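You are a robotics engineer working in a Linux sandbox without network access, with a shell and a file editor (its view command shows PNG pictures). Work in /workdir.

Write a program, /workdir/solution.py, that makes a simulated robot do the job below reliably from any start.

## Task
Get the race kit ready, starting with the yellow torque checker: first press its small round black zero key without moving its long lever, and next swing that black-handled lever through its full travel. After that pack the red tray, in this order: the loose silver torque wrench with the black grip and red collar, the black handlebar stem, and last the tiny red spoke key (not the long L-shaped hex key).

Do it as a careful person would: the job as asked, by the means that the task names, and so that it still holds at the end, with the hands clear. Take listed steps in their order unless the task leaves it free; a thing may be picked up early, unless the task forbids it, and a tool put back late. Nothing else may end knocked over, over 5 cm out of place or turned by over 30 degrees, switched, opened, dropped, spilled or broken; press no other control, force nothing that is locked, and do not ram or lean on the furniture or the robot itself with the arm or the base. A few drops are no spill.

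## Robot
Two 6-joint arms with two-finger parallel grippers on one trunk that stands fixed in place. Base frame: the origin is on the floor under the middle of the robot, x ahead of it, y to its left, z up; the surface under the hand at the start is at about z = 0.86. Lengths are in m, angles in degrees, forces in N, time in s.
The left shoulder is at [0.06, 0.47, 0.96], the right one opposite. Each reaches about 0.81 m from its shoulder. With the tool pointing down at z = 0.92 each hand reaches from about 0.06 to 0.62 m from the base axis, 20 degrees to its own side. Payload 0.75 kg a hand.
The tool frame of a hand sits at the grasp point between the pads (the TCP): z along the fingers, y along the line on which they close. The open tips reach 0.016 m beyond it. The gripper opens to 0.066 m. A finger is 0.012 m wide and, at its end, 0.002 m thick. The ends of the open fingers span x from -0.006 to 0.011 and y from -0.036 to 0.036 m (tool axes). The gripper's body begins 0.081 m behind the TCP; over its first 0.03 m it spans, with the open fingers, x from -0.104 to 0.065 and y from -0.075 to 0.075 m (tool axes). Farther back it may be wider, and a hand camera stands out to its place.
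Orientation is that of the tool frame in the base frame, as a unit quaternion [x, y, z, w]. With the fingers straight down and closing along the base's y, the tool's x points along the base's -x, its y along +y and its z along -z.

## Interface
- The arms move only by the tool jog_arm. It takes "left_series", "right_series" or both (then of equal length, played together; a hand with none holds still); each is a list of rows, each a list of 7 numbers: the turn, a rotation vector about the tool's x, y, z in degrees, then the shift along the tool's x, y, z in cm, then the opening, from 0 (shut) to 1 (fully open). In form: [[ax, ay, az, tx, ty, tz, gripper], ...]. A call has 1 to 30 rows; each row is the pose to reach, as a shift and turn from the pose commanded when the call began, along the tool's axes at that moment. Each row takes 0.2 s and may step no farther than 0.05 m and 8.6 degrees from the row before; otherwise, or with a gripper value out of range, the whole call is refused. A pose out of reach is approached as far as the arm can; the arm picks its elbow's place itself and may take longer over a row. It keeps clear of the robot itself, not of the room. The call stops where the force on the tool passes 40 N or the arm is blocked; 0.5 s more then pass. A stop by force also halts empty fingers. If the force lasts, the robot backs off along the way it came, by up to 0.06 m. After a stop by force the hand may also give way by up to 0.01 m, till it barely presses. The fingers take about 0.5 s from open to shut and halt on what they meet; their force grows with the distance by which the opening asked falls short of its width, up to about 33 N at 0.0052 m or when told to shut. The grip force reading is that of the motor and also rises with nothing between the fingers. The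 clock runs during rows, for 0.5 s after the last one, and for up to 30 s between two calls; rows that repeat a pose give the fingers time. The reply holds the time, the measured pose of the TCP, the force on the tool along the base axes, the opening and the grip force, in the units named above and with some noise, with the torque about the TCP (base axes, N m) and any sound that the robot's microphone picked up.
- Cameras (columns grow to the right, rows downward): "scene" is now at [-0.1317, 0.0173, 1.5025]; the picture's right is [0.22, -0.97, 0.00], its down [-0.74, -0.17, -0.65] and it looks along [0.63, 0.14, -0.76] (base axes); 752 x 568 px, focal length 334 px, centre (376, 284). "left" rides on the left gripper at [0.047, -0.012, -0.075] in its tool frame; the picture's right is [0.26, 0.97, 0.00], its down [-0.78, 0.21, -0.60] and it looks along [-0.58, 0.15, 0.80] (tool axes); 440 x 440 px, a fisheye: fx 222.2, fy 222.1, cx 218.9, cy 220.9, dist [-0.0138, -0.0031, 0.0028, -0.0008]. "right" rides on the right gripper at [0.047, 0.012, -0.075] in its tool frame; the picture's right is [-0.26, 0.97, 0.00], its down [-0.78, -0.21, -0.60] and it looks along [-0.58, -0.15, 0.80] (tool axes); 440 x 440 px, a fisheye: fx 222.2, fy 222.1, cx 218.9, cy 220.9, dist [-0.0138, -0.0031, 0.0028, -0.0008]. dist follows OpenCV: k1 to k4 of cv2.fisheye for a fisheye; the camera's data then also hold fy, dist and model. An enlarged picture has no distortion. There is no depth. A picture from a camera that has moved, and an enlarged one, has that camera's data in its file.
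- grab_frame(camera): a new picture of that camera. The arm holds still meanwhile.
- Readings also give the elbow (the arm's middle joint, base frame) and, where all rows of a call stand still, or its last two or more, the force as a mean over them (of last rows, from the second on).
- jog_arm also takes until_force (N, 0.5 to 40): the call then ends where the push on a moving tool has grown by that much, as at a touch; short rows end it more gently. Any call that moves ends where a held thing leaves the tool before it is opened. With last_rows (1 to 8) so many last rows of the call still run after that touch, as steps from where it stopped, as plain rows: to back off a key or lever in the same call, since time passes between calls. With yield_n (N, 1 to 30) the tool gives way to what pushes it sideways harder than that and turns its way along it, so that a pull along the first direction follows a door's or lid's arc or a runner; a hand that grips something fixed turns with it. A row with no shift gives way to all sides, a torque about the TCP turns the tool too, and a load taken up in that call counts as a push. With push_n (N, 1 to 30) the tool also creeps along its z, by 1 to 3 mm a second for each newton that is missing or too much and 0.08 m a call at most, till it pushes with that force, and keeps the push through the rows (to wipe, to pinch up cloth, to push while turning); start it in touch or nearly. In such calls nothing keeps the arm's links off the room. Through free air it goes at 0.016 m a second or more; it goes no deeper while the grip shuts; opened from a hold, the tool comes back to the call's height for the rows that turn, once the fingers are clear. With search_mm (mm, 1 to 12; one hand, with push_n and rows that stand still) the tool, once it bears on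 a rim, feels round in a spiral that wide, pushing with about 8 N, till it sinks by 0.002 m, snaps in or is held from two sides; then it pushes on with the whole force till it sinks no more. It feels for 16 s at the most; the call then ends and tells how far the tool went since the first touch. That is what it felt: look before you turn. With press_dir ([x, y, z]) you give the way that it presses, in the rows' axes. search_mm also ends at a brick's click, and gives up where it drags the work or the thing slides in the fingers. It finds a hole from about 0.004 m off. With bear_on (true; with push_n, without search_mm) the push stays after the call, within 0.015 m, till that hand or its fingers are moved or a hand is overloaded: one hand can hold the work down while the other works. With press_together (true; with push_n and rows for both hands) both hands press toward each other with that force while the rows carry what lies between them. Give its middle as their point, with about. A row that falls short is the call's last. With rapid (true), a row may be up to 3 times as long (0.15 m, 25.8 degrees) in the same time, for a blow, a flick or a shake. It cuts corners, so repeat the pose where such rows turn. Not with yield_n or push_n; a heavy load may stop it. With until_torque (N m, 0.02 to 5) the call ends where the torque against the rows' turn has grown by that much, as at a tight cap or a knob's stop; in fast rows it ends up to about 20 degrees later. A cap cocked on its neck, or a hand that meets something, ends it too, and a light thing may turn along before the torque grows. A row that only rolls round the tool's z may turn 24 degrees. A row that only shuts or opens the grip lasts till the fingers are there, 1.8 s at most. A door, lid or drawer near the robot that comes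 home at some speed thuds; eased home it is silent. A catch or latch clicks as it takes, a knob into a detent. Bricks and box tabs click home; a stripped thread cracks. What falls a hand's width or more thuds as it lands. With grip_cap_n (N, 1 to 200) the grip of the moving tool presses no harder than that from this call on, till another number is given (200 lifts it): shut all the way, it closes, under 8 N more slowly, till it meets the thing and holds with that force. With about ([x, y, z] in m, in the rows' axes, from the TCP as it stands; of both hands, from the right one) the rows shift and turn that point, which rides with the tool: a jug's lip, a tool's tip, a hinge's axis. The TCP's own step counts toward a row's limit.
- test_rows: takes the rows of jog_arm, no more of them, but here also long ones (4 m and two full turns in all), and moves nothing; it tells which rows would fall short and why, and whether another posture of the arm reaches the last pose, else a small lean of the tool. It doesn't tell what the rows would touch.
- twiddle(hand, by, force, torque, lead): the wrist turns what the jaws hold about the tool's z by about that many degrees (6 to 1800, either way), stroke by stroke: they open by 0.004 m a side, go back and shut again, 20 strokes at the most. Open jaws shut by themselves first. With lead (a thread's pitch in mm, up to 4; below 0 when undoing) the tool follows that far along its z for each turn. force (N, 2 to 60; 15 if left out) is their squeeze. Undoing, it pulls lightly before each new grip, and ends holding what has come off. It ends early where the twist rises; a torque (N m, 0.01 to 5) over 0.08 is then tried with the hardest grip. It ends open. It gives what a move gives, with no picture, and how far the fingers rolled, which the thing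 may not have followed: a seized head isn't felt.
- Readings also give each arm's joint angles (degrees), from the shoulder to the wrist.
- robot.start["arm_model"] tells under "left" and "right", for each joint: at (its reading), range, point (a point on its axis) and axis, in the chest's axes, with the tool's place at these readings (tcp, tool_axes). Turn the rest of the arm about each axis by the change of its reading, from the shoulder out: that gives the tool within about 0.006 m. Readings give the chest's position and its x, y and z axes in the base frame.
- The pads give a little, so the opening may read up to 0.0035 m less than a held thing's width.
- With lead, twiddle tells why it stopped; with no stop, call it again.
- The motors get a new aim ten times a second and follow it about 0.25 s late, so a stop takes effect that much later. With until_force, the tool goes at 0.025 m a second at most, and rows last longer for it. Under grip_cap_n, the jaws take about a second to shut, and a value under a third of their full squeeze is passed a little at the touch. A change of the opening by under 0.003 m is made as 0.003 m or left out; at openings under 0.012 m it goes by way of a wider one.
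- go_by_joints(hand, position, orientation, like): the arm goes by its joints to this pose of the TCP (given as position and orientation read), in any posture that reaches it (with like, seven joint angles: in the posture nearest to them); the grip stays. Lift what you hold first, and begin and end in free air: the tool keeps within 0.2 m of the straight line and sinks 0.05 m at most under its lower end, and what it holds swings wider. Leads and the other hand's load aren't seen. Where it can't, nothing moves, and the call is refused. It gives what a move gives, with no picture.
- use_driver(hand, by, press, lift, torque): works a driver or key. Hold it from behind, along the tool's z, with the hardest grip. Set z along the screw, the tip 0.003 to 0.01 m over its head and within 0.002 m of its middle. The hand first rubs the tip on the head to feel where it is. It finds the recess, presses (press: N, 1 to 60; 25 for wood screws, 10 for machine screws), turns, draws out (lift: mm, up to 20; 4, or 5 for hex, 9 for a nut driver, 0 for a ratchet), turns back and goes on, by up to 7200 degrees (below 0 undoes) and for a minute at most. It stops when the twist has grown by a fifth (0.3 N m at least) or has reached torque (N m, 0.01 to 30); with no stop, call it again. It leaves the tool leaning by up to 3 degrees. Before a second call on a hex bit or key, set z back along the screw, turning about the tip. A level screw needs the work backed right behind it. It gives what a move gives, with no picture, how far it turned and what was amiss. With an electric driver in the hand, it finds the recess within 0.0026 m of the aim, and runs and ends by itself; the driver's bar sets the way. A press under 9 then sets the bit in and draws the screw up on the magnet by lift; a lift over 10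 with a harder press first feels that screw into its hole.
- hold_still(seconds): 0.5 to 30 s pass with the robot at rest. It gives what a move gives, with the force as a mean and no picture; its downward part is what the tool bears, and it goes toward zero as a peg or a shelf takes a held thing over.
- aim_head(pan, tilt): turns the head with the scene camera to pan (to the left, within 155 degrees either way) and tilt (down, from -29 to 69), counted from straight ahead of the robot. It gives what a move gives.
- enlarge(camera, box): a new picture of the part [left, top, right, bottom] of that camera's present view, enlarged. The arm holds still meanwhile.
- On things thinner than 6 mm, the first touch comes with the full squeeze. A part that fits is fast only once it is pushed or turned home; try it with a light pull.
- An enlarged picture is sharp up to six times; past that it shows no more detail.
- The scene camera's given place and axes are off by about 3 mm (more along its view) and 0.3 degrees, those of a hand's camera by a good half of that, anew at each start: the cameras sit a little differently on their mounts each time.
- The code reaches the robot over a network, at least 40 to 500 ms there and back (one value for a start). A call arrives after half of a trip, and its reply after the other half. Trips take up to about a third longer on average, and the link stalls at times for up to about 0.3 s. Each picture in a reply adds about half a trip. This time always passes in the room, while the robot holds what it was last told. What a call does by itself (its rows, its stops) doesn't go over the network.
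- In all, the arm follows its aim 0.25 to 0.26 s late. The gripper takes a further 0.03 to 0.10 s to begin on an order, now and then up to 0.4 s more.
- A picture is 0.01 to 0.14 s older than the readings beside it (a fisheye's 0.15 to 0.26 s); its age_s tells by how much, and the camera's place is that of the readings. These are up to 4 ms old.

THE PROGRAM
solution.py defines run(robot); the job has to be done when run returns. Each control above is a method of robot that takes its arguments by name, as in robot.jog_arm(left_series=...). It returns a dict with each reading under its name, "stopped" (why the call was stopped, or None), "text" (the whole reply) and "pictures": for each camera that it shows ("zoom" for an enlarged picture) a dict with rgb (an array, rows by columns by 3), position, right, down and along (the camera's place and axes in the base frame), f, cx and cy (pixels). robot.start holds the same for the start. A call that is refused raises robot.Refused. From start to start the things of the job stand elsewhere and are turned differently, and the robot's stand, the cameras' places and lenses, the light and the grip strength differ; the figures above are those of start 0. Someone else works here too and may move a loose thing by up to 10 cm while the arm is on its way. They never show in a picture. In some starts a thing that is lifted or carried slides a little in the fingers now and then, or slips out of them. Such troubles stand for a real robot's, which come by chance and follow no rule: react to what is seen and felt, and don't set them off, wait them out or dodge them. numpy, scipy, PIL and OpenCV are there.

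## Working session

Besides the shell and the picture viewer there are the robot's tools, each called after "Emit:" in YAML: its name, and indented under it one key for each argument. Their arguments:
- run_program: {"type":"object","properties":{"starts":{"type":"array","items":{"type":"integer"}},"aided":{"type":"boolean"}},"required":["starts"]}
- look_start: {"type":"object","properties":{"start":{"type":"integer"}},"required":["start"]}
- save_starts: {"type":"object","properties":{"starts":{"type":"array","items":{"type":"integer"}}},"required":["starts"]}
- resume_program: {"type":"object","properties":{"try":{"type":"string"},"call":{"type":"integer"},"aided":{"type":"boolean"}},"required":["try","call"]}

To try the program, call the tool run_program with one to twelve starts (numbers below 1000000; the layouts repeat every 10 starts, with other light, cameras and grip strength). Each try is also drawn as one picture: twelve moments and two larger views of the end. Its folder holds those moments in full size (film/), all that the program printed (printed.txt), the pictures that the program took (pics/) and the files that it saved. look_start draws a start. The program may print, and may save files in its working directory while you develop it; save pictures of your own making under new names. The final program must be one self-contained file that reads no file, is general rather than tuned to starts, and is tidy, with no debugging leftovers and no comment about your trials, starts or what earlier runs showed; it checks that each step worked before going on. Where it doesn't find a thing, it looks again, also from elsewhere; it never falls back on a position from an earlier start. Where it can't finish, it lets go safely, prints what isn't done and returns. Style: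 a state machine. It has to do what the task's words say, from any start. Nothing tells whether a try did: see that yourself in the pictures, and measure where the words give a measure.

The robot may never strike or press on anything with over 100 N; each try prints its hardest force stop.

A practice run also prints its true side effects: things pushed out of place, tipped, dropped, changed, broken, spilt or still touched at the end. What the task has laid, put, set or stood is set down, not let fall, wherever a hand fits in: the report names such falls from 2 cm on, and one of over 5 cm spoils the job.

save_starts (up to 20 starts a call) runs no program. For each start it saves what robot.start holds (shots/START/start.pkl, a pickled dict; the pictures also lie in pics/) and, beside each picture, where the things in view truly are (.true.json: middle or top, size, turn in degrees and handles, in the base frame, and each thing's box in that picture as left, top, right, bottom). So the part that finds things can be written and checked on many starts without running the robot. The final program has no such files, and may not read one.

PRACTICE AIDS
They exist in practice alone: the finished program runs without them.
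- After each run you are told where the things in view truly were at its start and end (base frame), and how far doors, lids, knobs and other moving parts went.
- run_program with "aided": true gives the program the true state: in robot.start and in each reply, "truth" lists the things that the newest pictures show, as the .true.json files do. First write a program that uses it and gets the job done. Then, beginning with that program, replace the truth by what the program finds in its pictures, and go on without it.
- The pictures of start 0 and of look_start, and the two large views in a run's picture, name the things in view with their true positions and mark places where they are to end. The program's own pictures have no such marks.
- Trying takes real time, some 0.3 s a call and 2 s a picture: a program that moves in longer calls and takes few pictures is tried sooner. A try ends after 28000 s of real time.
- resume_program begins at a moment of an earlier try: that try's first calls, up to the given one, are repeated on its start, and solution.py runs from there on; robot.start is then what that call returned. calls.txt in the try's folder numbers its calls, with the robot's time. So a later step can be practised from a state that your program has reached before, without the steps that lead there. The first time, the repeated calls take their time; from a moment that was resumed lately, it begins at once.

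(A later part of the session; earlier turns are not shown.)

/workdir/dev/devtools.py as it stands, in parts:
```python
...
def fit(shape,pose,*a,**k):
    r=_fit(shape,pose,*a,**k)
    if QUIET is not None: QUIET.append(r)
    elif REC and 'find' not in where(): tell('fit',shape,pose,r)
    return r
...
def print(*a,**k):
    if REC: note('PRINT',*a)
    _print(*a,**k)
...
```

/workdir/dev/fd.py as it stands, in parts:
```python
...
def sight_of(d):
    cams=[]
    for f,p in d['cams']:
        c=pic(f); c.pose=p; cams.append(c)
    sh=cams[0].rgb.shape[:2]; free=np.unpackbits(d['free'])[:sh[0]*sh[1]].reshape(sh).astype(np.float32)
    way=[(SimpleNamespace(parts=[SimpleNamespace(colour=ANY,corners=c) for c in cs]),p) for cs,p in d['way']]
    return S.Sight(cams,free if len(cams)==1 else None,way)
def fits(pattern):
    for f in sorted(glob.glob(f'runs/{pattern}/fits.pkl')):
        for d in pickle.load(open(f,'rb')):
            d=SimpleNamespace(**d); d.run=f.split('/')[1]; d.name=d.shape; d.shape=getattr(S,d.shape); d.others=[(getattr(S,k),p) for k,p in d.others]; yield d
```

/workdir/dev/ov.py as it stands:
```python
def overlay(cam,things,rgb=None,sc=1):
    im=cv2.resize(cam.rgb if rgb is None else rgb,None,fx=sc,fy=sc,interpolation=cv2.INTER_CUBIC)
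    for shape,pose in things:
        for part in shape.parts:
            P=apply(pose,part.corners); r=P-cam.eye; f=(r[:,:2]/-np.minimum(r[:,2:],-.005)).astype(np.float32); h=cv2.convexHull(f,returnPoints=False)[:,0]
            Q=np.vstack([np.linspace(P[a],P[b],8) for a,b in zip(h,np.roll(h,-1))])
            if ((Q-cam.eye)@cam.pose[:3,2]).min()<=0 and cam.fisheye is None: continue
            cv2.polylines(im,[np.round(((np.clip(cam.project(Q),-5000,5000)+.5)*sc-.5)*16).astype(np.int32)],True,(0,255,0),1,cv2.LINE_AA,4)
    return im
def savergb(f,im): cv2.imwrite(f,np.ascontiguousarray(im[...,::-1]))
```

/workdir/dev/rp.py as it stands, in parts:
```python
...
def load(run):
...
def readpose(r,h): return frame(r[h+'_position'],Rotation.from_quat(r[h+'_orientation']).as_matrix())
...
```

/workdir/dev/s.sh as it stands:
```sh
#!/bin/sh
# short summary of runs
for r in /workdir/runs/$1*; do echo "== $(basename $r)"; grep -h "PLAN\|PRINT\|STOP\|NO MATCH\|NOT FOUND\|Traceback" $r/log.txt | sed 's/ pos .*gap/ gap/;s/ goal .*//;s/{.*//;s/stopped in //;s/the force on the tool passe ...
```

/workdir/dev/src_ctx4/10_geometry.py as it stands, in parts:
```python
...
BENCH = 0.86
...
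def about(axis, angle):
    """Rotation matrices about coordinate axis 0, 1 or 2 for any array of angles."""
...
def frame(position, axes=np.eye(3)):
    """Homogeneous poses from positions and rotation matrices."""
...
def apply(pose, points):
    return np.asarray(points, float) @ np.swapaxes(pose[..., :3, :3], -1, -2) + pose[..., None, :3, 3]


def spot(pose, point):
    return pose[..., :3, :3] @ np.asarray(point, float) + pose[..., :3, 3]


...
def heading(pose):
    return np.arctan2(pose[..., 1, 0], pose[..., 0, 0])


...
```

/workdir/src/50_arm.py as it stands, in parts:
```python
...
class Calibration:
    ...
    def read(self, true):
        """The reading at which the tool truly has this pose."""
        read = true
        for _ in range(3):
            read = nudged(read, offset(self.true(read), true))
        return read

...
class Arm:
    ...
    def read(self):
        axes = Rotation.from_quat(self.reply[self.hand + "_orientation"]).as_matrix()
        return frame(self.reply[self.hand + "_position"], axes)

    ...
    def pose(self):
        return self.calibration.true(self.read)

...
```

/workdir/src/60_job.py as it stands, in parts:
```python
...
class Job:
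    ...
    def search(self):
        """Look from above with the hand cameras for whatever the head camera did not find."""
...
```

```bash
cd /workdir && dev/s.sh 014 40; ls runs/014_start78
```

```text
== 014_start60
#85 PLAN wrench right relay cost 5.8 tilt0 roll0 open 46 spare 161/135 -> 92/70 room 45
#128 PLAN wrench left tray cost 2.9 tilt24 roll0 open 46 spare 97/77 -> 275/243 room 35
PRINT TEST DROP wrench share 0.64
PRINT carry: the wrench is not in the fingers
#157 PLAN wrench left tray cost 1.5 tilt0 roll0 open 46 spare 158/132 -> 211/181 room 24
#167 look NO MATCH shift [0. 0. 0.] [0. 0. 0.]
#218 PLAN stem left tray cost 3.1 tilt28 roll0 open 57 spare 47/53 -> 82/62 room 12
#239 look NO MATCH shift [0. 0. 0.] [0. 0. 0.]
PRINT TEST DROP stem share 0.73
PRINT carry: the stem is not in the fingers
#247 PLAN stem left tray cost 2.1 tilt0 roll0 open 64 spare 123/98 -> 138/113 room 16
#258 look NO MATCH shift [0. 0. 0.] [0. 0. 0.]
#290 PLAN spoke key left tray cost 6.3 tilt32 roll0 open 62 spare 44/27 -> 258/231 room 13
PRINT TEST DROP spoke key share 0.98
PRINT carry: the spoke key is not in the fingers
#326 PLAN spoke key left tray cost 0.1 tilt0 roll0 open 62 spare 192/164 -> 198/170 room 15
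#336 look NO MATCH shift [0. 0. 0.] [0. 0. 0.]
PRINT The race kit is ready.
== 014_start61
#85 PLAN wrench right relay cost 5.9 tilt0 roll0 open 46 spare 167/141 -> 125/101 room 31
#129 PLAN wrench left tray cost 3.4 tilt24 roll0 open 46 spare 95/74 -> 276/244 room 45
PRINT TEST DROP wrench share 0.55
PRINT carry: the wrench is not in the fingers
#159 PLAN wrench left tray cost 2.7 tilt20 roll-2 open 46 spare 92/71 -> 277/244 room 45
#202 PLAN stem left tray cost 9.0 tilt25 roll16 open 57 spare 41/40 -> 194/166 room 7
PRINT TEST DROP stem share 0.62
PRINT carry: the stem is not in the fingers
#237 PLAN stem left tray cost 9.2 tilt28 roll-0 open 44 spare 167/141 -> 155/129 room 5
#258 t364 grasp/move l n7 gap 0.0 spare 142 STOP row 7 (left hand): the held thing left the tool
PRINT grasp: the stem is not in the fingers
#267 PLAN stem left tray cost 1.2 tilt28 roll0 open 64 spare 156/129 -> 137/112 room 17
#277 look NO MATCH shift [0. 0. 0.] [0. 0. 0.]
#288 look NO MATCH shift [0. 0. 0.] [0. 0. 0.]
#314 PLAN spoke key right relay cost 3.9 tilt12 roll0 open 62 spare 177/150 -> 78/56 room 45
#358 PLAN spoke key left tray cost 0.9 tilt8 roll0 open 62 spare 62/41 -> 264/230 room 42
PRINT TEST DROP spoke key share 0.96
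PRINT carry: the spoke key is not in the fingers
#390 PLAN spoke key left tray cost 0.1 tilt0 roll0 open 62 spare 227/196 -> 237/206 room 16
#400 look NO MATCH shift [0. 0. 0.] [0. 0. 0.]
PRINT The race kit is ready.
== 014_start62
#89 PLAN wrench right relay cost 6.5 tilt0 roll0 open 46 spare 187/160 -> 100/77 room 45
PRINT TEST DROP wrench share 0.44
PRINT carry: the wrench is not in the fingers
#120 PLAN wrench right relay cost 6.0 tilt0 roll0 open 46 spare 167/141 -> 100/77 room 45
#163 PLAN wrench left tray cost 4.2 tilt28 roll0 open 46 spare 92/103 -> 252/223 room 45
#181 t256 grasp/move l n7 gap 0.0 spare 101 STOP row 7 (left hand): the held thing left the tool
PRINT grasp: the wrench is not in the fingers
#188 PLAN wrench left tray cost 3.8 tilt24 roll0 open 46 spare 102/81 -> 100/78 room 20
#232 PLAN stem left tray cost 16.9 tilt32 roll16 open 57 spare 19/31 -> 182/157 room 4
PRINT TEST DROP stem share 0.65
PRINT carry: the stem is not in the fingers
#263 PLAN stem left tray cost 7.1 tilt21 roll-20 open 57 spare 116/92 -> 131/105 room 7
#307 PLAN spoke key right relay cost 4.4 tilt16 roll0 open 62 spare 95/74 -> 69/48 room 15
#352 PLAN spoke key left tray cost 1.4 tilt12 roll0 open 62 spare 56/35 -> 215/186 room 38
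PRINT TEST DROP spoke key share 0.47
PRINT carry: the spoke key is not in the fingers
#384 PLAN spoke key left tray cost 2.0 tilt20 roll0 open 62 spare 50/31 -> 145/121 room 10
#408 look NO MATCH shift [0. 0. 0.] [0. 0. 0.]
PRINT The race kit is ready.
== 014_start65
#87 PLAN wrench right relay cost 6.4 tilt0 roll0 open 46 spare 217/188 -> 154/128 room 45
#131 PLAN wrench left tray cost 3.9 tilt24 roll0 open 46 spare 85/93 -> 235/206 room 45
PRINT TEST DROP wrench share 0.59
PRINT carry: the wrench is not in the fingers
#163 PLAN wrench left tray cost 1.5 tilt15 roll0 open 46 spare 164/135 -> 209/180 room 28
#174 look NO MATCH shift [0. 0. 0.] [0. 0. 0.]
#184 look NO MATCH shift [0. 0. 0.] [0. 0. 0.]
#204 PLAN stem left tray cost 7.9 tilt25 roll-20 open 57 spare 54/34 -> 230/198 room 6
PRINT TEST DROP stem share 0.58
PRINT carry: the stem is not in the fingers
#235 PLAN stem left tray cost 4.5 tilt28 roll4 open 57 spare 171/143 -> 246/214 room 12
#260 look NO MATCH shift [0. 0. 0.] [0. 0. 0.]
#280 PLAN spoke key right relay cost 4.0 tilt12 roll0 open 62 spare 158/133 -> 81/59 room 16
PRINT TEST DROP spoke key share 0.91
PRINT carry: the spoke key is not in the fingers
#312 PLAN spoke key left tray cost 0.7 tilt0 roll0 open 52 spare 52/31 -> 161/134 room 13
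PRINT The race kit is ready.
== 014_start69
#87 PLAN wrench right relay cost 5.5 tilt0 roll0 open 46 spare 197/169 -> 106/82 room 45
#130 PLAN wrench left tray cost 2.5 tilt16 roll0 open 46 spare 101/79 -> 285/250 room 45
PRINT TEST DROP wrench share 0.42
PRINT carry: the wrench is not in the fingers
#161 PLAN wrench left tray cost 2.1 tilt3 roll-2 open 46 spare 110/84 -> 275/243 room 25
#203 look NO MATCH shift [0. 0. 0.] [0. 0. 0.]
#207 look NO MATCH shift [0. 0. 0.] [0. 0. 0.]
#225 PLAN stem left tray cost 6.7 tilt20 roll-4 open 50 spare 37/37 -> 221/193 room 6
PRINT grasp: the stem is not where it was
#245 PLAN stem left tray cost 6.4 tilt20 roll4 open 50 spare 58/38 -> 224/195 room 5
#266 look NO MATCH shift [0. 0. 0.] [0. 0. 0.]
PRINT TEST DROP stem share 0.52
PRINT carry: the stem is not in the fingers
#277 PLAN stem left tray cost 1.6 tilt30 roll0 open 57 spare 210/181 -> 185/157 room 13
PRINT grasp: the stem is not where it was
#285 PLAN stem left tray cost 1.9 tilt30 roll-3 open 57 spare 211/183 -> 188/160 room 11
PRINT grasp: the stem is not where it was
#298 PLAN stem left tray cost 3.4 tilt18 roll-10 open 64 spare 150/122 -> 128/105 room 10
PRINT grasp: the stem is not where it was
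#306 PLAN stem left tray cost 3.8 tilt46 roll17 open 64 spare 248/223 -> 126/102 room 10
PRINT grasp: the stem is not where it was
#317 PLAN stem left tray cost 4.5 tilt47 roll7 open 57 spare 253/228 -> 213/185 room 13
#321 look NO MATCH shift [0. 0. 0.] [0. 0. 0.]
#327 look NO MATCH shift [0. 0. 0.] [0. 0. 0.]
#338 look NO MATCH shift [0. 0. 0.] [0. 0. 0.]
#342 look NO MATCH shift [0. 0. 0.] [0. 0. 0.]
#360 PLAN spoke key right relay cost 5.1 tilt5 roll-3 open 62 spare 98/75 -> 78/56 room 10
#404 PLAN spoke key left tray cost 1.3 tilt12 roll0 open 62 spare 61/40 -> 268/234 room 44
PRINT TEST DROP spoke key share 0.65
PRINT carry: the spoke key is not in the fingers
#437 PLAN spoke key left tray cost 0.0 tilt0 roll0 open 62 spare 107/84 -> 226/195 room 31
#462 look NO MATCH shift [0. 0. 0.] [0. 0. 0.]
PRINT The race kit is ready.
== 014_start78
#70 t120 swing_lever/draw r n4 gap 24.4 spare 257 STOP row 4 (right hand):  41 N 
#85 PLAN wrench right tray cost 7.5 tilt40 roll2 open 46 spare 289/264 -> 63/47 room 43
PRINT TEST DROP wrench share 0.87
PRINT carry: the wrench is not in the fingers
#114 PLAN wrench left tray cost 3.0 tilt0 roll0 open 46 spare 130/105 -> 110/86 room 18
#118 look NO MATCH shift [0. 0. 0.] [0. 0. 0.]
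PRINT grasp: the wrench is not where it was
#125 PLAN wrench left tray cost 2.9 tilt0 roll0 open 46 spare 133/108 -> 112/88 room 18
#129 look NO MATCH shift [0. 0. 0.] [0. 0. 0.]
PRINT grasp: the wrench is not where it was
#136 PLAN wrench left tray cost 5.2 tilt20 roll-2 open 46 spare 194/167 -> 151/127 room 12
#140 look NO MATCH shift [0. 0. 0.] [0. 0. 0.]
PRINT grasp: the wrench is not where it was
#147 PLAN stem left tray cost 3.3 tilt33 roll8 open 64 spare 34/58 -> 236/209 room 13
#168 look NO MATCH shift [0. 0. 0.] [0. 0. 0.]
PRINT TEST DROP stem share 0.61
PRINT carry: the stem is not in the fingers
#179 PLAN stem left tray cost 3.8 tilt13 roll-11 open 64 spare 52/53 -> 75/58 room 22
#221 PLAN spoke key right tray cost 5.5 tilt36 roll0 open 62 spare 187/166 -> 55/38 room 11
PRINT TEST DROP spoke key share 0.62
PRINT carry: the spoke key is not in the fingers
#251 PLAN spoke key right relay cost 6.4 tilt0 roll0 open 62 spare 108/84 -> 96/73 room 40
#296 PLAN spoke key left tray cost 3.5 tilt20 roll0 open 62 spare 40/21 -> 108/85 room 14
PRINT The race kit is ready.
calls.txt
film
film.png
log.pkl
log.txt
pics
printed.txt
solution.py
```

```bash
cd /workdir && grep -n "" runs/014_start78/log.txt | awk -F: '$1>=100' | grep -E "#(10[0-9]|11[0-9]|12[0-9]|13[0-9]|14[0-7]) " | cut -c1-230 | head -70
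```

```text
100:#102 t170 grasp/ease r n1 pos [344. -270.2 880.4] lag [-5. 5.9 -0.4] F [-0.2 -0.7 -1.4] gap 45.8 spare 289 
101:#103 t172 grasp/grip r n4 pos [344.5 -270. 880.6] lag [-4.5 6.1 -0.2] F [-5.1 1.1 0.3] gap 15.4 spare 289 
102:#104 t174 grasp/move r n7 pos [345.4 -272.9 955.6] err [2.4 -2.9 0.9] lag [-4.6 1.8 -10.4] F [2. 1.5 -14.2] gap 15.4 spare 262 
103:#106 look matched shift [0. -0. 0.2] [0. 0. -0.]
104:#107 fit red tray [381.9 141.7 860.] yaw 92.0 tilt 0.0 q0.99 v1.00 moved [0.5 0. 0.] [0. 0. -0.2] truth err [-0.1 -4.3 0.] yaw 92.0 tilt 0
105:#107 fit wrench [343. -255.9 939.6] yaw 99.8 tilt 0.3 q0.77 v0.67 moved [-0.1 -0.3 3.7] [0.3 0.1 0.] truth err [-1.9 -4.8 0.1] yaw 100.0 tilt 0
106:#107 goal (array([334., 140.]), '92') held [2.7 -0.5 24.2] true in hand [14. 2.7 17.6] swivel left 0.3
107:#108 t182 carry/go r n13 pos [319.9 89.8 980.6] err [3.7 0.4 13.2] lag [1.3 1.2 -1.7] F [-11.6 -20.1 -8.5] gap 15.4 spare 52 
108:#109 t184 carry/go/grip r n4 pos [320.1 92.4 983.3] lag [1.5 3.8 1.1] F [-6.8 -10.9 -1.7] gap 66.1 spare 50 
109:#110 t186 carry/go/grip r n4 pos [320.5 93.3 984.3] lag [1.9 4.7 2.1] F [-0.7 -1.4 2.] gap 0.0 spare 50 
112:#111 t192 survey/park/go r n26 pos [215.5 -500.4 1112.4] err [-4.5 -0.4 -7.6] lag [-4.2 2.4 -2.9] F [9. -0.4 6.2] gap 0.0 spare 222 
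113:#114 found checker [587.2 -95.3 860.] yaw -0.1 tilt 0.0 q0.85 v1.00 
114:#114 found red tray [379.5 137.7 860.] yaw 92.4 tilt 0.0 q0.90 v1.00 truth err [-2.5 -5.3 0.] yaw 92.0 tilt 0
115:#114 found wrench [338.9 109.9 864.] yaw 108.0 tilt 0.0 q0.63 v0.91 truth err [17.9 0.9 -26.5] yaw 100.0 tilt 10
116:#114 found stem [593.6 56.2 860.] yaw 120.3 tilt 0.0 q0.93 v1.00 truth err [-0.8 -3.9 0.] yaw 120.0 tilt 0
117:#114 slit spoke key [530.6 -234.7 860.] yaw 138.0 tilt 0.0 q0.95 v1.00 truth err [-1.4 -5.7 0.] yaw -40.0 tilt 0
118:#114 found spoke key [531.4 -234. 860.] yaw 138.0 tilt 0.0 q1.00 v1.00 truth err [-0.7 -5. 0.] yaw -40.0 tilt 0
119:#114 PLAN wrench left tray cost 3.0 tilt0 roll0 open 46 spare 130/105 -> 110/86 room 18 goal [403. 139.] 89 tcp [-4. 0. 19.]
120:#115 t199 approach/grip l n4 pos [218. 499.4 1122.3] lag [1.1 -0.9 -0.3] F [-1.7 -0.5 -1.2] gap 46.1 spare 212 
121:#116 t204 approach/go l n17 pos [338.5 107.8 955.2] err [-1.7 1.8 -3.3] lag [-0.4 3.7 -4.2] F [-10.8 13.8 -2.6] gap 46.1 spare 109 
122:#118 look NO MATCH shift [0. 0. 0.] [0. 0. 0.]
123:#118 fit wrench [324.3 86.4 864.] yaw 101.8 tilt 0.0 q0.60 v0.68 moved [-14.6 -23.5 0.] [0. 0. -6.2] truth err [3.3 -22.6 -26.5] yaw 100.0 tilt 10
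125:#119 t206 recover/let_go/ease l n1 pos [339.5 106.7 955.5] lag [0.5 0.5 -9.3] F [-6.2 7.8 -3.8] gap 46.1 spare 108 
126:#120 t208 recover/let_go/grip l n4 pos [339.7 106.4 955.9] lag [0.7 0.2 -8.9] F [-5.8 6.9 -4.5] gap 56.0 spare 107 
127:#121 t211 recover/let_go l n7 pos [341.5 103.9 1042.7] err [1.6 -2.1 1.8] lag [1. -1. -10.8] F [-8.4 10.4 -10.2] gap 56.0 spare 66 
128:#122 t216 survey/park/go l n17 pos [224. 497.7 1122.8] err [4. -2.3 2.8] lag [7.4 -1.1 0.6] F [10.5 1.9 7.6] gap 56.0 spare 208 
129:#125 found checker [587. -94.9 860.] yaw 0.1 tilt 0.0 q0.84 v1.00 
130:#125 found red tray [380.8 137.7 860.] yaw 92.1 tilt 0.0 q0.90 v1.00 truth err [-1.2 -5.3 0.] yaw 92.0 tilt 0
131:#125 found wrench [339.3 109.6 864.] yaw 107.8 tilt 0.0 q0.63 v0.90 truth err [18.3 0.6 -26.5] yaw 100.0 tilt 10
132:#125 found stem [593.7 55.7 860.] yaw 120.0 tilt 0.0 q0.93 v1.00 truth err [-0.7 -4.4 0.] yaw 120.0 tilt 0
133:#125 slit spoke key [530.8 -234.8 860.] yaw 138.0 tilt 0.0 q0.95 v1.00 truth err [-1.2 -5.8 0.] yaw -40.0 tilt 0
134:#125 found spoke key [531.5 -234.1 860.] yaw 138.0 tilt 0.0 q1.00 v1.00 truth err [-0.5 -5.1 0.] yaw -40.0 tilt 0
135:#125 PLAN wrench left tray cost 2.9 tilt0 roll0 open 46 spare 133/108 -> 112/88 room 18 goal [405. 139.] 89 tcp [0. -0. 19.]
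136:#126 t222 approach/grip l n4 pos [222.4 498.5 1122.2] lag [5.9 -0.3 0.] F [8.7 0.7 4.8] gap 46.1 spare 209 
137:#127 t228 approach/go l n22 pos [338.8 110.5 960.7] err [-0.5 1. 2.2] lag [-0.2 3.9 -2.] F [-8.5 10. -0.2] gap 46.1 spare 112 
138:#129 look NO MATCH shift [0. 0. 0.] [0. 0. 0.]
139:#129 fit wrench [364.8 84.4 864.] yaw 106.3 tilt 0.0 q0.08 v0.75 moved [25.5 -25.2 0.] [0. 0. -1.5] truth err [43.8 -24.6 -26.5] yaw 100.0 tilt 10
141:#130 t231 recover/let_go/ease l n1 pos [339.7 109.6 960.7] lag [0.6 0.8 -7.3] F [-2. 2.6 -1.9] gap 46.1 spare 112 
142:#131 t233 recover/let_go/grip l n4 pos [339.8 109.7 960.8] lag [0.7 0.9 -7.2] F [1. -1.6 -1.1] gap 56.0 spare 112 
143:#132 t235 recover/let_go l n7 pos [343.3 107.1 1043.7] err [3.6 -2.8 -2.1] lag [2.8 -1.8 -12.3] F [-6.6 7.6 -9.8] gap 56.0 spare 70 
144:#133 t241 survey/park/go l n21 pos [223.8 498.1 1119.6] err [3.8 -1.9 -0.4] lag [7.4 -0.7 -0.5] F [10.4 1.1 8.6] gap 56.0 spare 211 
145:#136 found checker [587.7 -95.7 860.] yaw -0.1 tilt 0.0 q0.85 v1.00 
146:#136 found red tray [379.8 137.7 860.] yaw 92.1 tilt 0.0 q0.90 v1.00 truth err [-2.2 -5.3 0.] yaw 92.0 tilt 0
147:#136 found wrench [339.2 109.9 864.] yaw 108.0 tilt 0.0 q0.63 v0.91 truth err [18.2 0.9 -26.5] yaw 100.0 tilt 10
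148:#136 found stem [593.7 55.8 860.] yaw 120.0 tilt 0.0 q0.93 v1.00 truth err [-0.7 -4.3 0.] yaw 120.0 tilt 0
149:#136 slit spoke key [530.8 -234.8 860.] yaw 138.0 tilt 0.0 q0.96 v1.00 truth err [-1.2 -5.8 0.] yaw -40.0 tilt 0
150:#136 found spoke key [531.5 -234.1 860.] yaw 138.0 tilt 0.0 q1.00 v1.00 truth err [-0.5 -5.1 0.] yaw -40.0 tilt 0
151:#136 PLAN wrench left tray cost 5.2 tilt20 roll-2 open 46 spare 194/167 -> 151/127 room 12 goal [404. 139.] 89 tcp [-0. -0. 23.]
152:#137 t248 approach/grip l n4 pos [222.2 499. 1118.9] lag [5.9 0.1 -1.1] F [8.6 0.5 5.3] gap 46.1 spare 212 
153:#138 t252 approach/go l n16 pos [331.6 138.9 958.7] err [-2.5 2.4 -2.8] lag [-2.4 5.3 -4.7] F [-10.7 11.1 -1.2] gap 46.1 spare 194 
154:#140 look NO MATCH shift [0. 0. 0.] [0. 0. 0.]
155:#140 fit wrench [288.6 91.9 864.] yaw 93.0 tilt 0.0 q0.78 v0.37 moved [-50.6 -18. 0.] [0. 0. -15.] truth err [-32.4 -17.1 -26.5] yaw 100.0 tilt 10
157:#141 t255 recover/let_go/ease l n1 pos [331.7 137.1 959.3] lag [-1.9 1.5 -8.6] F [-4.7 3.7 -4.5] gap 46.1 spare 193 
158:#142 t257 recover/let_go/grip l n4 pos [332.2 137.1 959.7] lag [-1.4 1.5 -8.3] F [2.2 -1.1 0.1] gap 56.0 spare 193 
159:#143 t259 recover/let_go l n7 pos [335.3 141.9 1043.] err [4.8 -3.5 -0.1] lag [2. -2.1 -17.8] F [-0.5 -1. -9.6] gap 56.0 spare 151 
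160:#144 t264 survey/park/go l n16 pos [223.8 494.5 1121.4] err [3.8 -5.5 1.4] lag [5. -2.7 -1.5] F [8. 0.9 5.5] gap 56.0 spare 210 
161:#147 found checker [587. -94.9 860.] yaw 0.1 tilt 0.0 q0.84 v1.00 
162:#147 found red tray [380. 137.7 860.] yaw 92.0 tilt 0.0 q0.90 v1.00 truth err [-2. -5.3 0.] yaw 92.0 tilt 0
163:#147 found wrench [339.2 109.4 864.] yaw 107.7 tilt 0.0 q0.63 v0.91 truth err [18.2 0.4 -26.5] yaw 100.0 tilt 10
164:#147 found stem [593.7 55.8 860.] yaw 120.0 tilt 0.0 q0.93 v1.00 truth err [-0.7 -4.3 0.] yaw 120.0 tilt 0
165:#147 slit spoke key [530.8 -234.8 860.] yaw 138.0 tilt 0.0 q0.95 v1.00 truth err [-1.2 -5.8 0.] yaw -40.0 tilt 0
166:#147 found spoke key [531.5 -234.1 860.] yaw 138.0 tilt 0.0 q1.00 v1.00 truth err [-0.5 -5.1 0.] yaw -40.0 tilt 0
167:#147 PLAN stem left tray cost 3.3 tilt33 roll8 open 64 spare 34/58 -> 236/209 room 13 goal [411. 171.] 122 tcp [6. -0. 26.]
```

```bash
cd /workdir && cat dev/rp.py dev/fd.py dev/lib.py dev/replay.py | cut -c1-260
```

```text
import sys; sys.path.insert(0,'/workdir/dev')
from lib import *
import pickle
def load(run):
    run=glob.glob(f'runs/{run}*')[0] if not run.startswith('runs') else run
    start,log=pickle.load(open(run+'/log.pkl','rb'))
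    fs=[f for f in sorted(glob.glob(run+'/pics/*.png'),key=lambda f:int(os.path.basename(f).split('_')[0])) if not os.path.basename(f).startswith('000')]
    out=[None]; k=0; last=dict(start); truth={}
    for n,t,a,r,_ in log:
        last={**last,**r}; f=None
        for t in r.get('truth',[]): truth={**truth,t['name']:t}
        if n in('grab_frame','enlarge'): f=fs[k]; k+=1
        out.append(SimpleNamespace(name=n,args=a,reply=last,file=f,truth=truth))
    return start,out
def readpose(r,h): return frame(r[h+'_position'],Rotation.from_quat(r[h+'_orientation']).as_matrix())
def link(start,h): return Linkage(start['arm_model'][h],np.array(start['chest position']))
from lib import *
import pickle, solution as S
def sight_of(d):
    cams=[]
    for f,p in d['cams']:
        c=pic(f); c.pose=p; cams.append(c)
    sh=cams[0].rgb.shape[:2]; free=np.unpackbits(d['free'])[:sh[0]*sh[1]].reshape(sh).astype(np.float32)
    way=[(SimpleNamespace(parts=[SimpleNamespace(colour=ANY,corners=c) for c in cs]),p) for cs,p in d['way']]
    return S.Sight(cams,free if len(cams)==1 else None,way)
def fits(pattern):
    for f in sorted(glob.glob(f'runs/{pattern}/fits.pkl')):
        for d in pickle.load(open(f,'rb')):
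            d=SimpleNamespace(**d); d.run=f.split('/')[1]; d.name=d.shape; d.shape=getattr(S,d.shape); d.others=[(getattr(S,k),p) for k,p in d.others]; yield d
import sys,json,glob,os; sys.path.insert(0,'/workdir'); os.chdir('/workdir')
from solution import *
def pic(f):
    d=json.load(open(f[:-4]+'.json')); d['rgb']=cv2.imread(f)[...,::-1].copy(); return Camera(d)
def ray(c,uv):
    from scipy.optimize import least_squares
    f=lambda a: c.project(c.eye+c.pose[:3,:3]@np.r_[np.sin(np.hypot(*a))*a/(np.hypot(*a)+1e-12),np.cos(np.hypot(*a))])-uv
    a=least_squares(f,(np.array(uv)-c.centre)/c.focal*.8+1e-4).x
    return c.pose[:3,:3]@np.r_[np.sin(np.hypot(*a))*a/np.hypot(*a),np.cos(np.hypot(*a))]
def tri(*obs):
    A=0;b=0
    for c,uv in obs:
        d=ray(c,uv); P=np.eye(3)-np.outer(d,d); A=A+P; b=b+P@c.eye
    return np.linalg.solve(A,b)
def tr(s):
    T={}
    for c in('scene','left','right'):
        for t in json.load(open(f'shots/{s%10}/pics/000_{c}.true.json'))['things']: T[t['name']]=t
    return T
exec(open('/workdir/dev/ov.py').read())
"""python3 dev/replay.py RUN: replays a run's own solution offline, dumps every fit call to runs/RUN/fits.pkl"""
import sys,os,glob,pickle,cv2,tempfile,io,contextlib,numpy as np
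run=os.path.abspath(glob.glob(f'/workdir/runs/{sys.argv[1]}*')[0])
start,log=pickle.load(open(run+'/log.pkl','rb'))
fs=[f for f in sorted(glob.glob(run+'/pics/*.png'),key=lambda f:int(os.path.basename(f).split('_')[0])) if not os.path.basename(f).startswith('000')]
class Fake:
    class Refused(Exception): pass
    def __init__(s): s.start=start; s.k=0; s.p=0
    def __getattr__(s,n):
        def f(**k):
            name,_,_,r,_=log[s.k]; s.k+=1; assert name==n,(s.k,name,n)
            if n in('grab_frame','enlarge'):
                for p in r['pictures'].values(): p['rgb']=cv2.imread(fs[s.p])[...,::-1].copy(); p['file']=fs[s.p]
                s.p+=1
            return r
        return f
G={'__name__':'sol'}; exec(open(run+'/solution.py').read(),G)
os.chdir(tempfile.mkdtemp())
init=G['Camera'].__init__
def _wi(c,p): init(c,p); c.file=p.get('file')
G['Camera'].__init__=_wi
out=[]; fit=G['fit']
key=lambda sh: next((k for k in('CHECKER_AT_REST','CHECKER','LEVER','TRAY','WRENCH','STEM','SPOKE_KEY') if G[k] is sh),None)
def _wfit(shape,pose,sights,others,*a):
    r=fit(shape,pose,sights,others,*a); w=G['where'](1)
    if 'find' not in w:
        out.append(dict(where=w,k=len(G['REC'].log),shape=key(shape),pose=pose.copy(),args=a,result=tuple(r),truth=dict(G['REC'].truth),others=[(key(s),p.copy()) for s,p in others],
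            sights=[dict(cams=[(c.file,c.pose.copy()) for c in s.cameras],free=np.packbits(s.free[0]>0),way=[([p.corners for p in sh.parts],po) for sh,po in s.in_the_way]) for s in sights]))
    return r
G['fit']=_wfit
with contextlib.redirect_stdout(io.StringIO()) as o: G['run'](Fake())
pickle.dump(out,open(run+'/fits.pkl','wb')); print(run,len(out),o.getvalue()[-200:])
```

```bash
cd /workdir && cat > dev/m1.py <<'E'
from rp import *
import sys
run=sys.argv[1]; ks=[int(a) for a in sys.argv[2:]]
start,L=load(run)
ims=[]
for k in ks:
    im=cv2.imread(L[k].file); h=440; im=cv2.resize(im,(int(im.shape[1]*h/im.shape[0]),h)); cv2.putText(im,str(k),(5,20),0,.7,(0,255,0),2); ims.append(im)
cv2.imwrite('view/m.png',np.hstack(ims))
E
cd dev && python3 m1.py 014_start78 112 118 129 && cd .. && grep -E "#(27[4-9]|28[0-9]|29[0-9]|30[0-9]|31[0-9]|32[0-9]) .*(fit|found stem|look)" runs/014_start69/log.txt | cut -c1-200
```

```text
#277 found stem [454.3 170.7 893.] yaw 150.4 tilt 30.0 q0.80 v1.00 truth err [-1.4 1.1 0.9] yaw 158.0 tilt 88
#281 look matched shift [-0.7 -0.3 0.1] [-0. 0. -0.]
#281 fit stem [456.9 169. 893.] yaw 158.6 tilt 30.0 q0.88 v1.00 moved [2.5 -1.6 0.] [-0. -0. 8.2] truth err [0.6 -1.7 0.9] yaw 158.0 tilt 88
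#285 found stem [454.4 170.7 893.] yaw 150.4 tilt 30.0 q0.80 v1.00 truth err [-1.3 1.1 0.9] yaw 158.0 tilt 88
#290 look matched shift [-1.6 1.6 -0.9] [0. -0. -0.]
#290 fit stem [446.8 173.8 893.] yaw 159.2 tilt 30.0 q0.82 v1.00 moved [-7.7 3.1 0.] [0. 0. 8.8] truth err [-9.6 3. 0.9] yaw 158.0 tilt 88
#298 found stem [454. 170.8 893.] yaw 150.1 tilt 30.0 q0.80 v1.00 truth err [-1.7 1.2 0.9] yaw 158.0 tilt 88
#302 look matched shift [1. -0.9 0.8] [-0.1 -0.1 0.]
#302 fit stem [444.9 176. 893.] yaw 162.2 tilt 30.0 q0.75 v1.00 moved [-9.1 5.2 0.] [0. -0. 12.1] truth err [-11.6 4.7 0.9] yaw 158.0 tilt 88
#306 found stem [454.4 170.5 893.] yaw 150.8 tilt 30.0 q0.80 v1.00 truth err [-1.4 0.8 0.9] yaw 158.0 tilt 88
#310 look matched shift [-0.7 0.3 -0.2] [0. 0.1 0.]
#310 fit stem [449.4 172.7 893.] yaw 166.0 tilt 30.0 q0.76 v1.00 moved [-5. 2.2 0.] [-0. -0. 15.2] truth err [-7.3 0.8 0.9] yaw 158.0 tilt 88
#317 found stem [453.7 170.3 894.] yaw 151.3 tilt 30.0 q0.80 v1.00 truth err [-2.1 0.6 1.9] yaw 158.0 tilt 88
#321 look NO MATCH shift [0. 0. 0.] [0. 0. 0.]
#321 fit stem [461.5 168.2 894.] yaw 155.8 tilt 30.0 q0.90 v1.00 moved [7.8 -2.1 0.] [-0. -0. 4.5] truth err [5.3 -2.2 1.9] yaw 158.0 tilt 88
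#327 look NO MATCH shift [0. 0. 0.] [0. 0. 0.]
#327 fit stem [462.5 167.9 894.] yaw 154.4 tilt 30.0 q0.94 v1.00 moved [8.8 -2.4 0.] [0. 0. 3.1] truth err [6.5 -2.2 1.9] yaw 158.0 tilt 88
```

View /workdir/view/m.png

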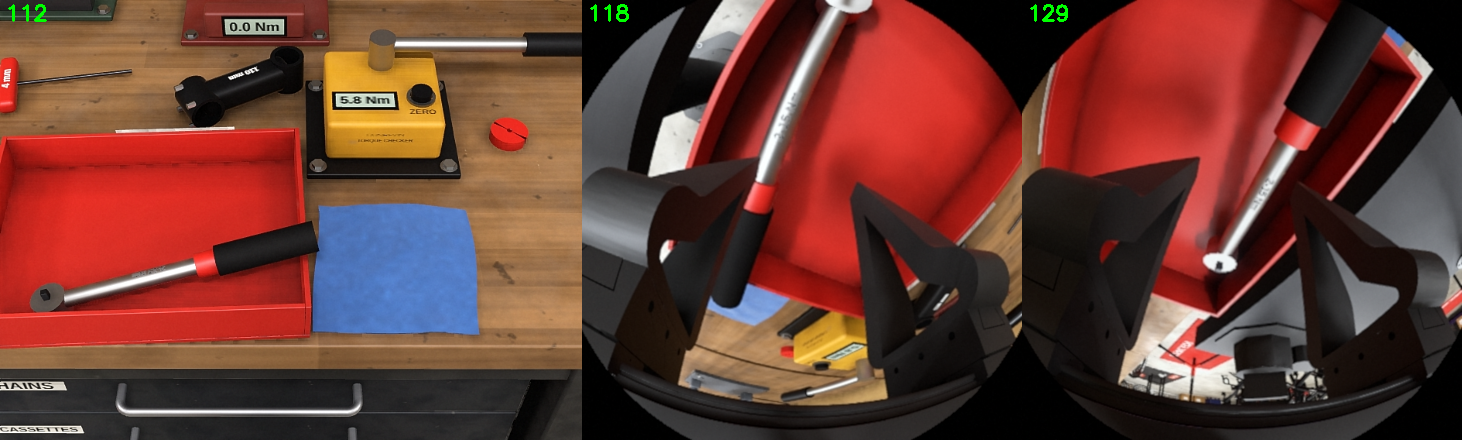

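```bash
cd /workdir && (time python3 dev/replay.py 014_start78) 2>&1 | tail -5 & cd /workdir; (python3 dev/replay.py 014_start69; ) 2>&1 | tail -3; wait; for s in 60 61 62 65 69 78; do grep -h "found \(wrench\|stem\)" runs/014_start$s/log.txt | grep -v "tilt 0$" | cut -c1-150 | sed "s/^/$s /" | awk '!seen[$4 $NF]++' | head -5; done
```

```text
real	1m36.332s
user	1m31.919s
sys	0m3.478s
carry: the spoke key is not in the fingers
The race kit is ready.

60 #157 found wrench [333.5 143. 864.] yaw 151.8 tilt 0.0 q0.69 v1.00 truth err [7.5 -1. -3.5] yaw 152.0 tilt 90
60 #247 found stem [416.1 166.2 864.] yaw -170.6 tilt 0.0 q0.81 v0.89 truth err [10.4 1.5 -2.] yaw 6.0 tilt 90
61 #159 found wrench [224.4 -46.1 860.] yaw 165.6 tilt 0.0 q0.88 v0.70 truth err [6.4 0.9 5.5] yaw 164.0 tilt 134
61 #202 found wrench [376.4 271.5 864.] yaw 178.3 tilt 0.0 q0.71 v0.98 truth err [10.4 4.5 -2.5] yaw 178.0 tilt 135
61 #237 found wrench [377.1 271. 864.] yaw 178.1 tilt 0.0 q0.69 v0.98 truth err [11.1 5. -2.5] yaw 178.0 tilt 145
61 #237 found stem [474.3 132.5 892.2] yaw -27.8 tilt 28.0 q0.76 v1.00 truth err [13. 4.4 -1.8] yaw -25.0 tilt 22
61 #267 found stem [476. 160.3 892.2] yaw -12.5 tilt 28.0 q0.74 v1.00 truth err [13.7 4.6 -0.8] yaw -11.0 tilt 21
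65 #163 found wrench [328.5 115. 895.8] yaw -110.7 tilt 15.0 q0.69 v0.97 truth err [-4.3 6. 1.8] yaw -109.0 tilt 42
65 #204 found wrench [354.2 217.3 864.] yaw -90.1 tilt 0.0 q0.65 v1.00 truth err [1.2 7.3 -7.5] yaw -92.0 tilt 45
65 #235 found stem [406.5 161. 893.1] yaw 21.9 tilt 28.0 q0.79 v1.00 truth err [-2.2 7.1 -1.8] yaw 22.0 tilt 24
69 #161 found wrench [288.4 65.7 889.] yaw 137.1 tilt 14.0 q0.81 v0.91 truth err [-0.4 -0.3 -0.9] yaw 136.0 tilt 14
69 #277 found stem [454.3 170.7 893.] yaw 150.4 tilt 30.0 q0.80 v1.00 truth err [-1.4 1.1 0.9] yaw 158.0 tilt 88
69 #360 found stem [402.9 219.9 864.] yaw 5.6 tilt 0.0 q0.79 v1.00 truth err [-0.3 3.7 -2.] yaw -174.0 tilt 90
78 #114 found wrench [338.9 109.9 864.] yaw 108.0 tilt 0.0 q0.63 v0.91 truth err [17.9 0.9 -26.5] yaw 100.0 tilt 10
78 #179 found stem [526.8 147.4 888.4] yaw 166.9 tilt 28.0 q0.85 v0.94 truth err [5.1 -5. -2.5] yaw 165.0 tilt 25
```

```bash
cd /workdir/dev && cat > s1.py <<'E'
from fd import *
import time
def propped(shape, pose, eye):
    ends = apply(pose, [[-shape.radius, 0, shape.middle[2]], [shape.radius, 0, shape.middle[2]]])
    rays = (eye - ends) / (eye - ends)[:, 2:]
    for lifts in ([0, 0], [0, 0.045], [0.045, 0], [0.045, 0.045]):
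        tail, head = ends + rays * (BENCH + shape.middle[2] + 0.004 + np.array(lifts) - ends[:, 2])[:, None]
        x, y, z = head - tail
        axes = about(2, np.arctan2(y, x)) @ about(1, -np.arctan2(z, np.hypot(x, y)))
        yield frame((tail + head) / 2 - axes @ shape.middle, axes)
N={'WRENCH':'torque wrench','STEM':'stem'}
for run in sys.argv[1:]:
    F=list(fits(run)); head=None
    for d in F:
        if d.name not in N: continue
        if 'locate' in d.where: head=d
        if 'sighted' in d.where and head is not None:
            t=d.truth[N[d.name]]
            if head.name!=d.name: head=[h for h in F if h.k<=d.k and h.name==d.name and 'locate' in h.where][-1]
            if not t['tilt']: continue
            hs,ns=sight_of(head.sights[0]),sight_of(d.sights[0]); t0=time.time(); out=[]
            for p in propped(d.shape,d.pose,hs.eye):
                m=S.fit(d.shape,p,[ns,hs],d.others,(0,1,2,4,5),p@frame(d.shape.middle)); out.append(m)
            print(run,d.k,d.name,'truth yaw',t['yaw'],t['tilt'],'t %.1f'%(time.time()-t0),'single',(spot(d.pose,d.shape.middle)-t['centre'])*1e3)
            for m in out: print('    q%.2f'%m.quality,(spot(m.pose,d.shape.middle)-t['centre'])*1e3,'yaw %.0f pitch %.0f'%(np.degrees(heading(m.pose)),np.degrees(np.arcsin(m.pose[2,0]))))
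E
ls ../runs/014*/fits.pkl; python3 s1.py 014_start78 014_start69 2>&1 | head -70
```

```text
../runs/014_start69/fits.pkl
../runs/014_start78/fits.pkl
014_start78 118 WRENCH truth yaw 100.0 10 t 0.8 single [ 17.9   0.9 -26.5]
    q0.64 [-1.8 -4.1 -0.3] yaw 100 pitch -10
    q0.64 [-2.1 -4.  -0. ] yaw 100 pitch -10
    q0.64 [-2.2 -3.7  0.4] yaw 100 pitch -10
    q0.54 [-9.2 -3.8  8.9] yaw 104 pitch -5
014_start78 129 WRENCH truth yaw 100.0 10 t 0.9 single [ 18.3   0.6 -26.5]
    q0.37 [ 30.3   1.  -42. ] yaw 104 pitch -5
    q0.65 [-20.1  -9.1  24.6] yaw 115 pitch 9
    q0.58 [-3.  -5.3  1.7] yaw 100 pitch -10
    q0.60 [-20.8  -9.2  26.2] yaw 114 pitch 9
014_start78 140 WRENCH truth yaw 100.0 10 t 0.7 single [ 18.2   0.9 -26.5]
    q0.63 [-1.  -4.5 -1. ] yaw 100 pitch -10
    q0.65 [-0.8 -4.9 -1. ] yaw 100 pitch -10
    q0.65 [-1.  -4.7 -0.5] yaw 100 pitch -10
    q0.54 [-16.3  -3.8  17.8] yaw 107 pitch -1
014_start78 183 STEM truth yaw 165.0 25 t 0.6 single [ 5.1 -5.  -2.5]
    q0.87 [ 0.8 -3.  -5.2] yaw 165 pitch 22
    q0.85 [ 0.5 -3.1 -3. ] yaw 165 pitch 23
    q0.39 [ 34.6  12.4 -38.4] yaw 65 pitch -48
    q0.84 [ 0.5 -3.1 -3.1] yaw 165 pitch 23
014_start78 190 STEM truth yaw 165.0 25 t 0.5 single [ 5.1 -5.  -2.5]
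    q0.85 [ 0.6 -2.6 -4.8] yaw 165 pitch 22
    q0.85 [ 1.  -3.1 -3.4] yaw 165 pitch 23
    q0.44 [ 19.6  11.5 -27.9] yaw 62 pitch -49
    q0.84 [ 0.1 -2.8 -2.2] yaw 165 pitch 24
014_start69 165 WRENCH truth yaw 136.0 14 t 0.9 single [-0.4 -0.3 -0.9]
    q0.84 [-2.1  0.1  1. ] yaw 136 pitch 11
    q0.83 [-0.7 -0.  -1.1] yaw 136 pitch 12
    q0.83 [-1.9  0.6  0.4] yaw 136 pitch 11
    q0.81 [-2.   0.3  0.6] yaw 136 pitch 12
014_start69 171 WRENCH truth yaw 136.0 14 t 0.9 single [-0.4 -0.3 -0.9]
    q0.84 [-0.8  0.4 -1.5] yaw 135 pitch 11
    q0.83 [-0.8  0.  -1.6] yaw 136 pitch 11
    q0.83 [-1.4  0.2 -0.4] yaw 135 pitch 11
    q0.80 [-2.4  0.2  0.8] yaw 136 pitch 12
014_start69 281 STEM truth yaw 158.0 88 t 0.5 single [-1.4  1.1  0.9]
    q0.77 [-0.2 -1.1  0.8] yaw 157 pitch -23
    q0.80 [-0.8 -0.6  1.7] yaw 158 pitch -19
    q0.80 [-2.3  0.3  1.4] yaw 157 pitch -21
    q0.79 [-1.4 -0.1  2.6] yaw 159 pitch -16
014_start69 290 STEM truth yaw 158.0 88 t 0.6 single [-1.3  1.1  0.9]
    q0.74 [-4.9  1.5  0.6] yaw 157 pitch -19
    q0.76 [-5.5  1.5  1.6] yaw 157 pitch -19
    q0.77 [-5.3  1.5  1.2] yaw 157 pitch -20
    q0.78 [-5.4  1.3  1.9] yaw 158 pitch -19
014_start69 302 STEM truth yaw 158.0 88 t 0.5 single [-1.7  1.2  0.9]
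    q0.69 [-4.4  1.3  0.4] yaw 159 pitch -15
    q0.73 [-4.4  1.4  0.6] yaw 159 pitch -18
    q0.73 [-4.6  1.2  0.4] yaw 158 pitch -19
    q0.75 [-4.5  1.5  0.8] yaw 158 pitch -19
014_start69 310 STEM truth yaw 158.0 88 t 0.6 single [-1.4  0.8  0.9]
    q0.70 [-3.3 -0.2  2.5] yaw 158 pitch -20
    q0.73 [-4.4  0.7  2.3] yaw 158 pitch -19
    q0.72 [-4.8  0.9  1.9] yaw 158 pitch -19
    q0.74 [-4.7  0.6  2.1] yaw 158 pitch -19
014_start69 321 STEM truth yaw 158.0 88 t 0.6 single [-2.1  0.6  1.9]
    q0.77 [ 5.2 -1.1 -1.2] yaw 158 pitch -20
    q0.81 [ 1.1 -0.3  0.7] yaw 156 pitch -22
    q0.82 [ 0.3 -0.1  1. ] yaw 155 pitch -23
    q0.83 [-1.7  0.3  2.2] yaw 158 pitch -18
014_start69 327 STEM truth yaw 158.0 88 t 0.6 single [-2.1  0.6  1.9]
    q0.77 [ 17.1   4.7 -14.6] yaw 166 pitch -6
    q0.84 [ 2.1 -0.8  1.6] yaw 155 pitch -23
    q0.84 [ 2.1 -0.6  2. ] yaw 155 pitch -24
    q0.82 [-0.8  0.3  1.7] yaw 155 pitch -23
```

```bash
cd /workdir/dev && cat > c1.py <<'E'
from rp import *
import re
for run in sorted(glob.glob('runs/01[23]_start*')):
    start,L=load(run); txt=open(run+'/log.txt').read().split('\n')
    piv=[float(re.search(r'\[(\S+)',l).group(1)) for l in txt if 'found checker' in l][0]/1e3; front=piv-.325
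    out=[]; item=None
    for l in txt:
        if ' PLAN ' in l: item=l.split()[2][:3]+('R' if 'relay' in l else '')
        m=re.match(r'#(\d+) t\d+ carry/go (\w) n(\d+)',l)
        if m:
            k=int(m.group(1)); h={'l':'left','r':'right'}[m.group(2)]; a=L[k].args.get(h+'_series')
            if a is None or len(a)<4: continue
            p0=readpose(L[k-1].reply,h); P=np.array([(p0@frame(np.array(r[3:6])/100))[:3,3] for r in a])
            out.append('%s %.0f>%.0f>%.0f z%.0f n%d'%(item,1e3*(p0[0,3]-front),1e3*(P[:,0].min()-front),1e3*(P[-1,0]-front),1e3*(P[:,2].max()-BENCH),len(a)))
    print(run[5:],' | '.join(out))
E
python3 c1.py
```

```text
012_start21 wreR 118>53>53 z83 n5 | wre 65>60>152 z125 n18 | spoR 196>69>69 z84 n9 | spo 75>67>76 z104 n9
012_start38 wreR 77>73>87 z87 n5 | wre 74>39>143 z163 n14 | wre 74>38>144 z184 n15 | wre 81>38>115 z133 n13 | ste 305>168>168 z115 n7 | spoR 269>54>54 z106 n21 | spo 52>31>55 z115 n14
012_start40 wreR 85>59>59 z117 n12 | wre 56>53>151 z128 n18 | ste 368>190>190 z108 n16 | spo 176>77>77 z110 n10
012_start43 wreR 70>43>47 z84 n6 | wre 51>46>145 z127 n18 | ste 309>202>202 z109 n7 | spoR 259>139>139 z141 n30 | spoR 158>61>62 z84 n8 | spo 61>57>85 z106 n16
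012_start45 wreR 158>45>46 z89 n13 | ste 303>97>97 z127 n17 | spo 94>74>81 z128 n15
012_start46 wreR 169>54>54 z87 n18 | wre 59>58>147 z132 n18 | spo 189>66>66 z110 n14
012_start47 wreR 172>49>50 z86 n17 | wre 52>52>144 z132 n18 | ste 322>203>203 z127 n8 | spoR 200>53>53 z81 n12 | spo 45>41>64 z107 n17
012_start48 wre 79>40>68 z123 n15 | ste 166>139>140 z156 n11 | spo 259>117>132 z136 n14
013_start50 wreR 174>114>116 z88 n8 | wre 109>107>142 z122 n12 | ste 338>186>186 z113 n19 | spo 71>60>60 z97 n5
013_start51 wreR 109>69>72 z79 n5 | wre 80>83>149 z121 n14 | ste 311>203>203 z143 n9 | spo 201>50>56 z110 n18 | spo 56>56>77 z92 n4
013_start52 wreR 64>46>52 z77 n6 | wre 54>54>130 z110 n17 | ste 307>194>194 z116 n7 | spoR 251>121>124 z114 n9 | spo 129>63>63 z107 n9
013_start54 wreR 78>47>52 z87 n8 | wreR 66>57>66 z82 n5 | wre 70>71>146 z109 n17 | ste 305>192>192 z112 n8 | spoR 182>127>127 z81 n7 | spo 130>62>62 z103 n9
013_start55 wreR 158>54>55 z85 n13 | wre 59>50>159 z99 n13 | ste 301>76>76 z143 n13 | spo 153>67>77 z101 n11
013_start58 wre 86>58>78 z123 n15 | ste 308>162>162 z114 n7 | spo 268>122>135 z156 n15
013_start59 wreR 164>53>54 z89 n10 | wre 64>66>141 z111 n17 | ste 298>195>195 z113 n8 | spoR 245>133>133 z128 n7 | spo 138>83>83 z114 n9
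013_start68 wre 90>55>75 z126 n15 | wre 98>64>68 z113 n4 | ste 312>152>152 z115 n7 | spo 267>147>158 z141 n14
```

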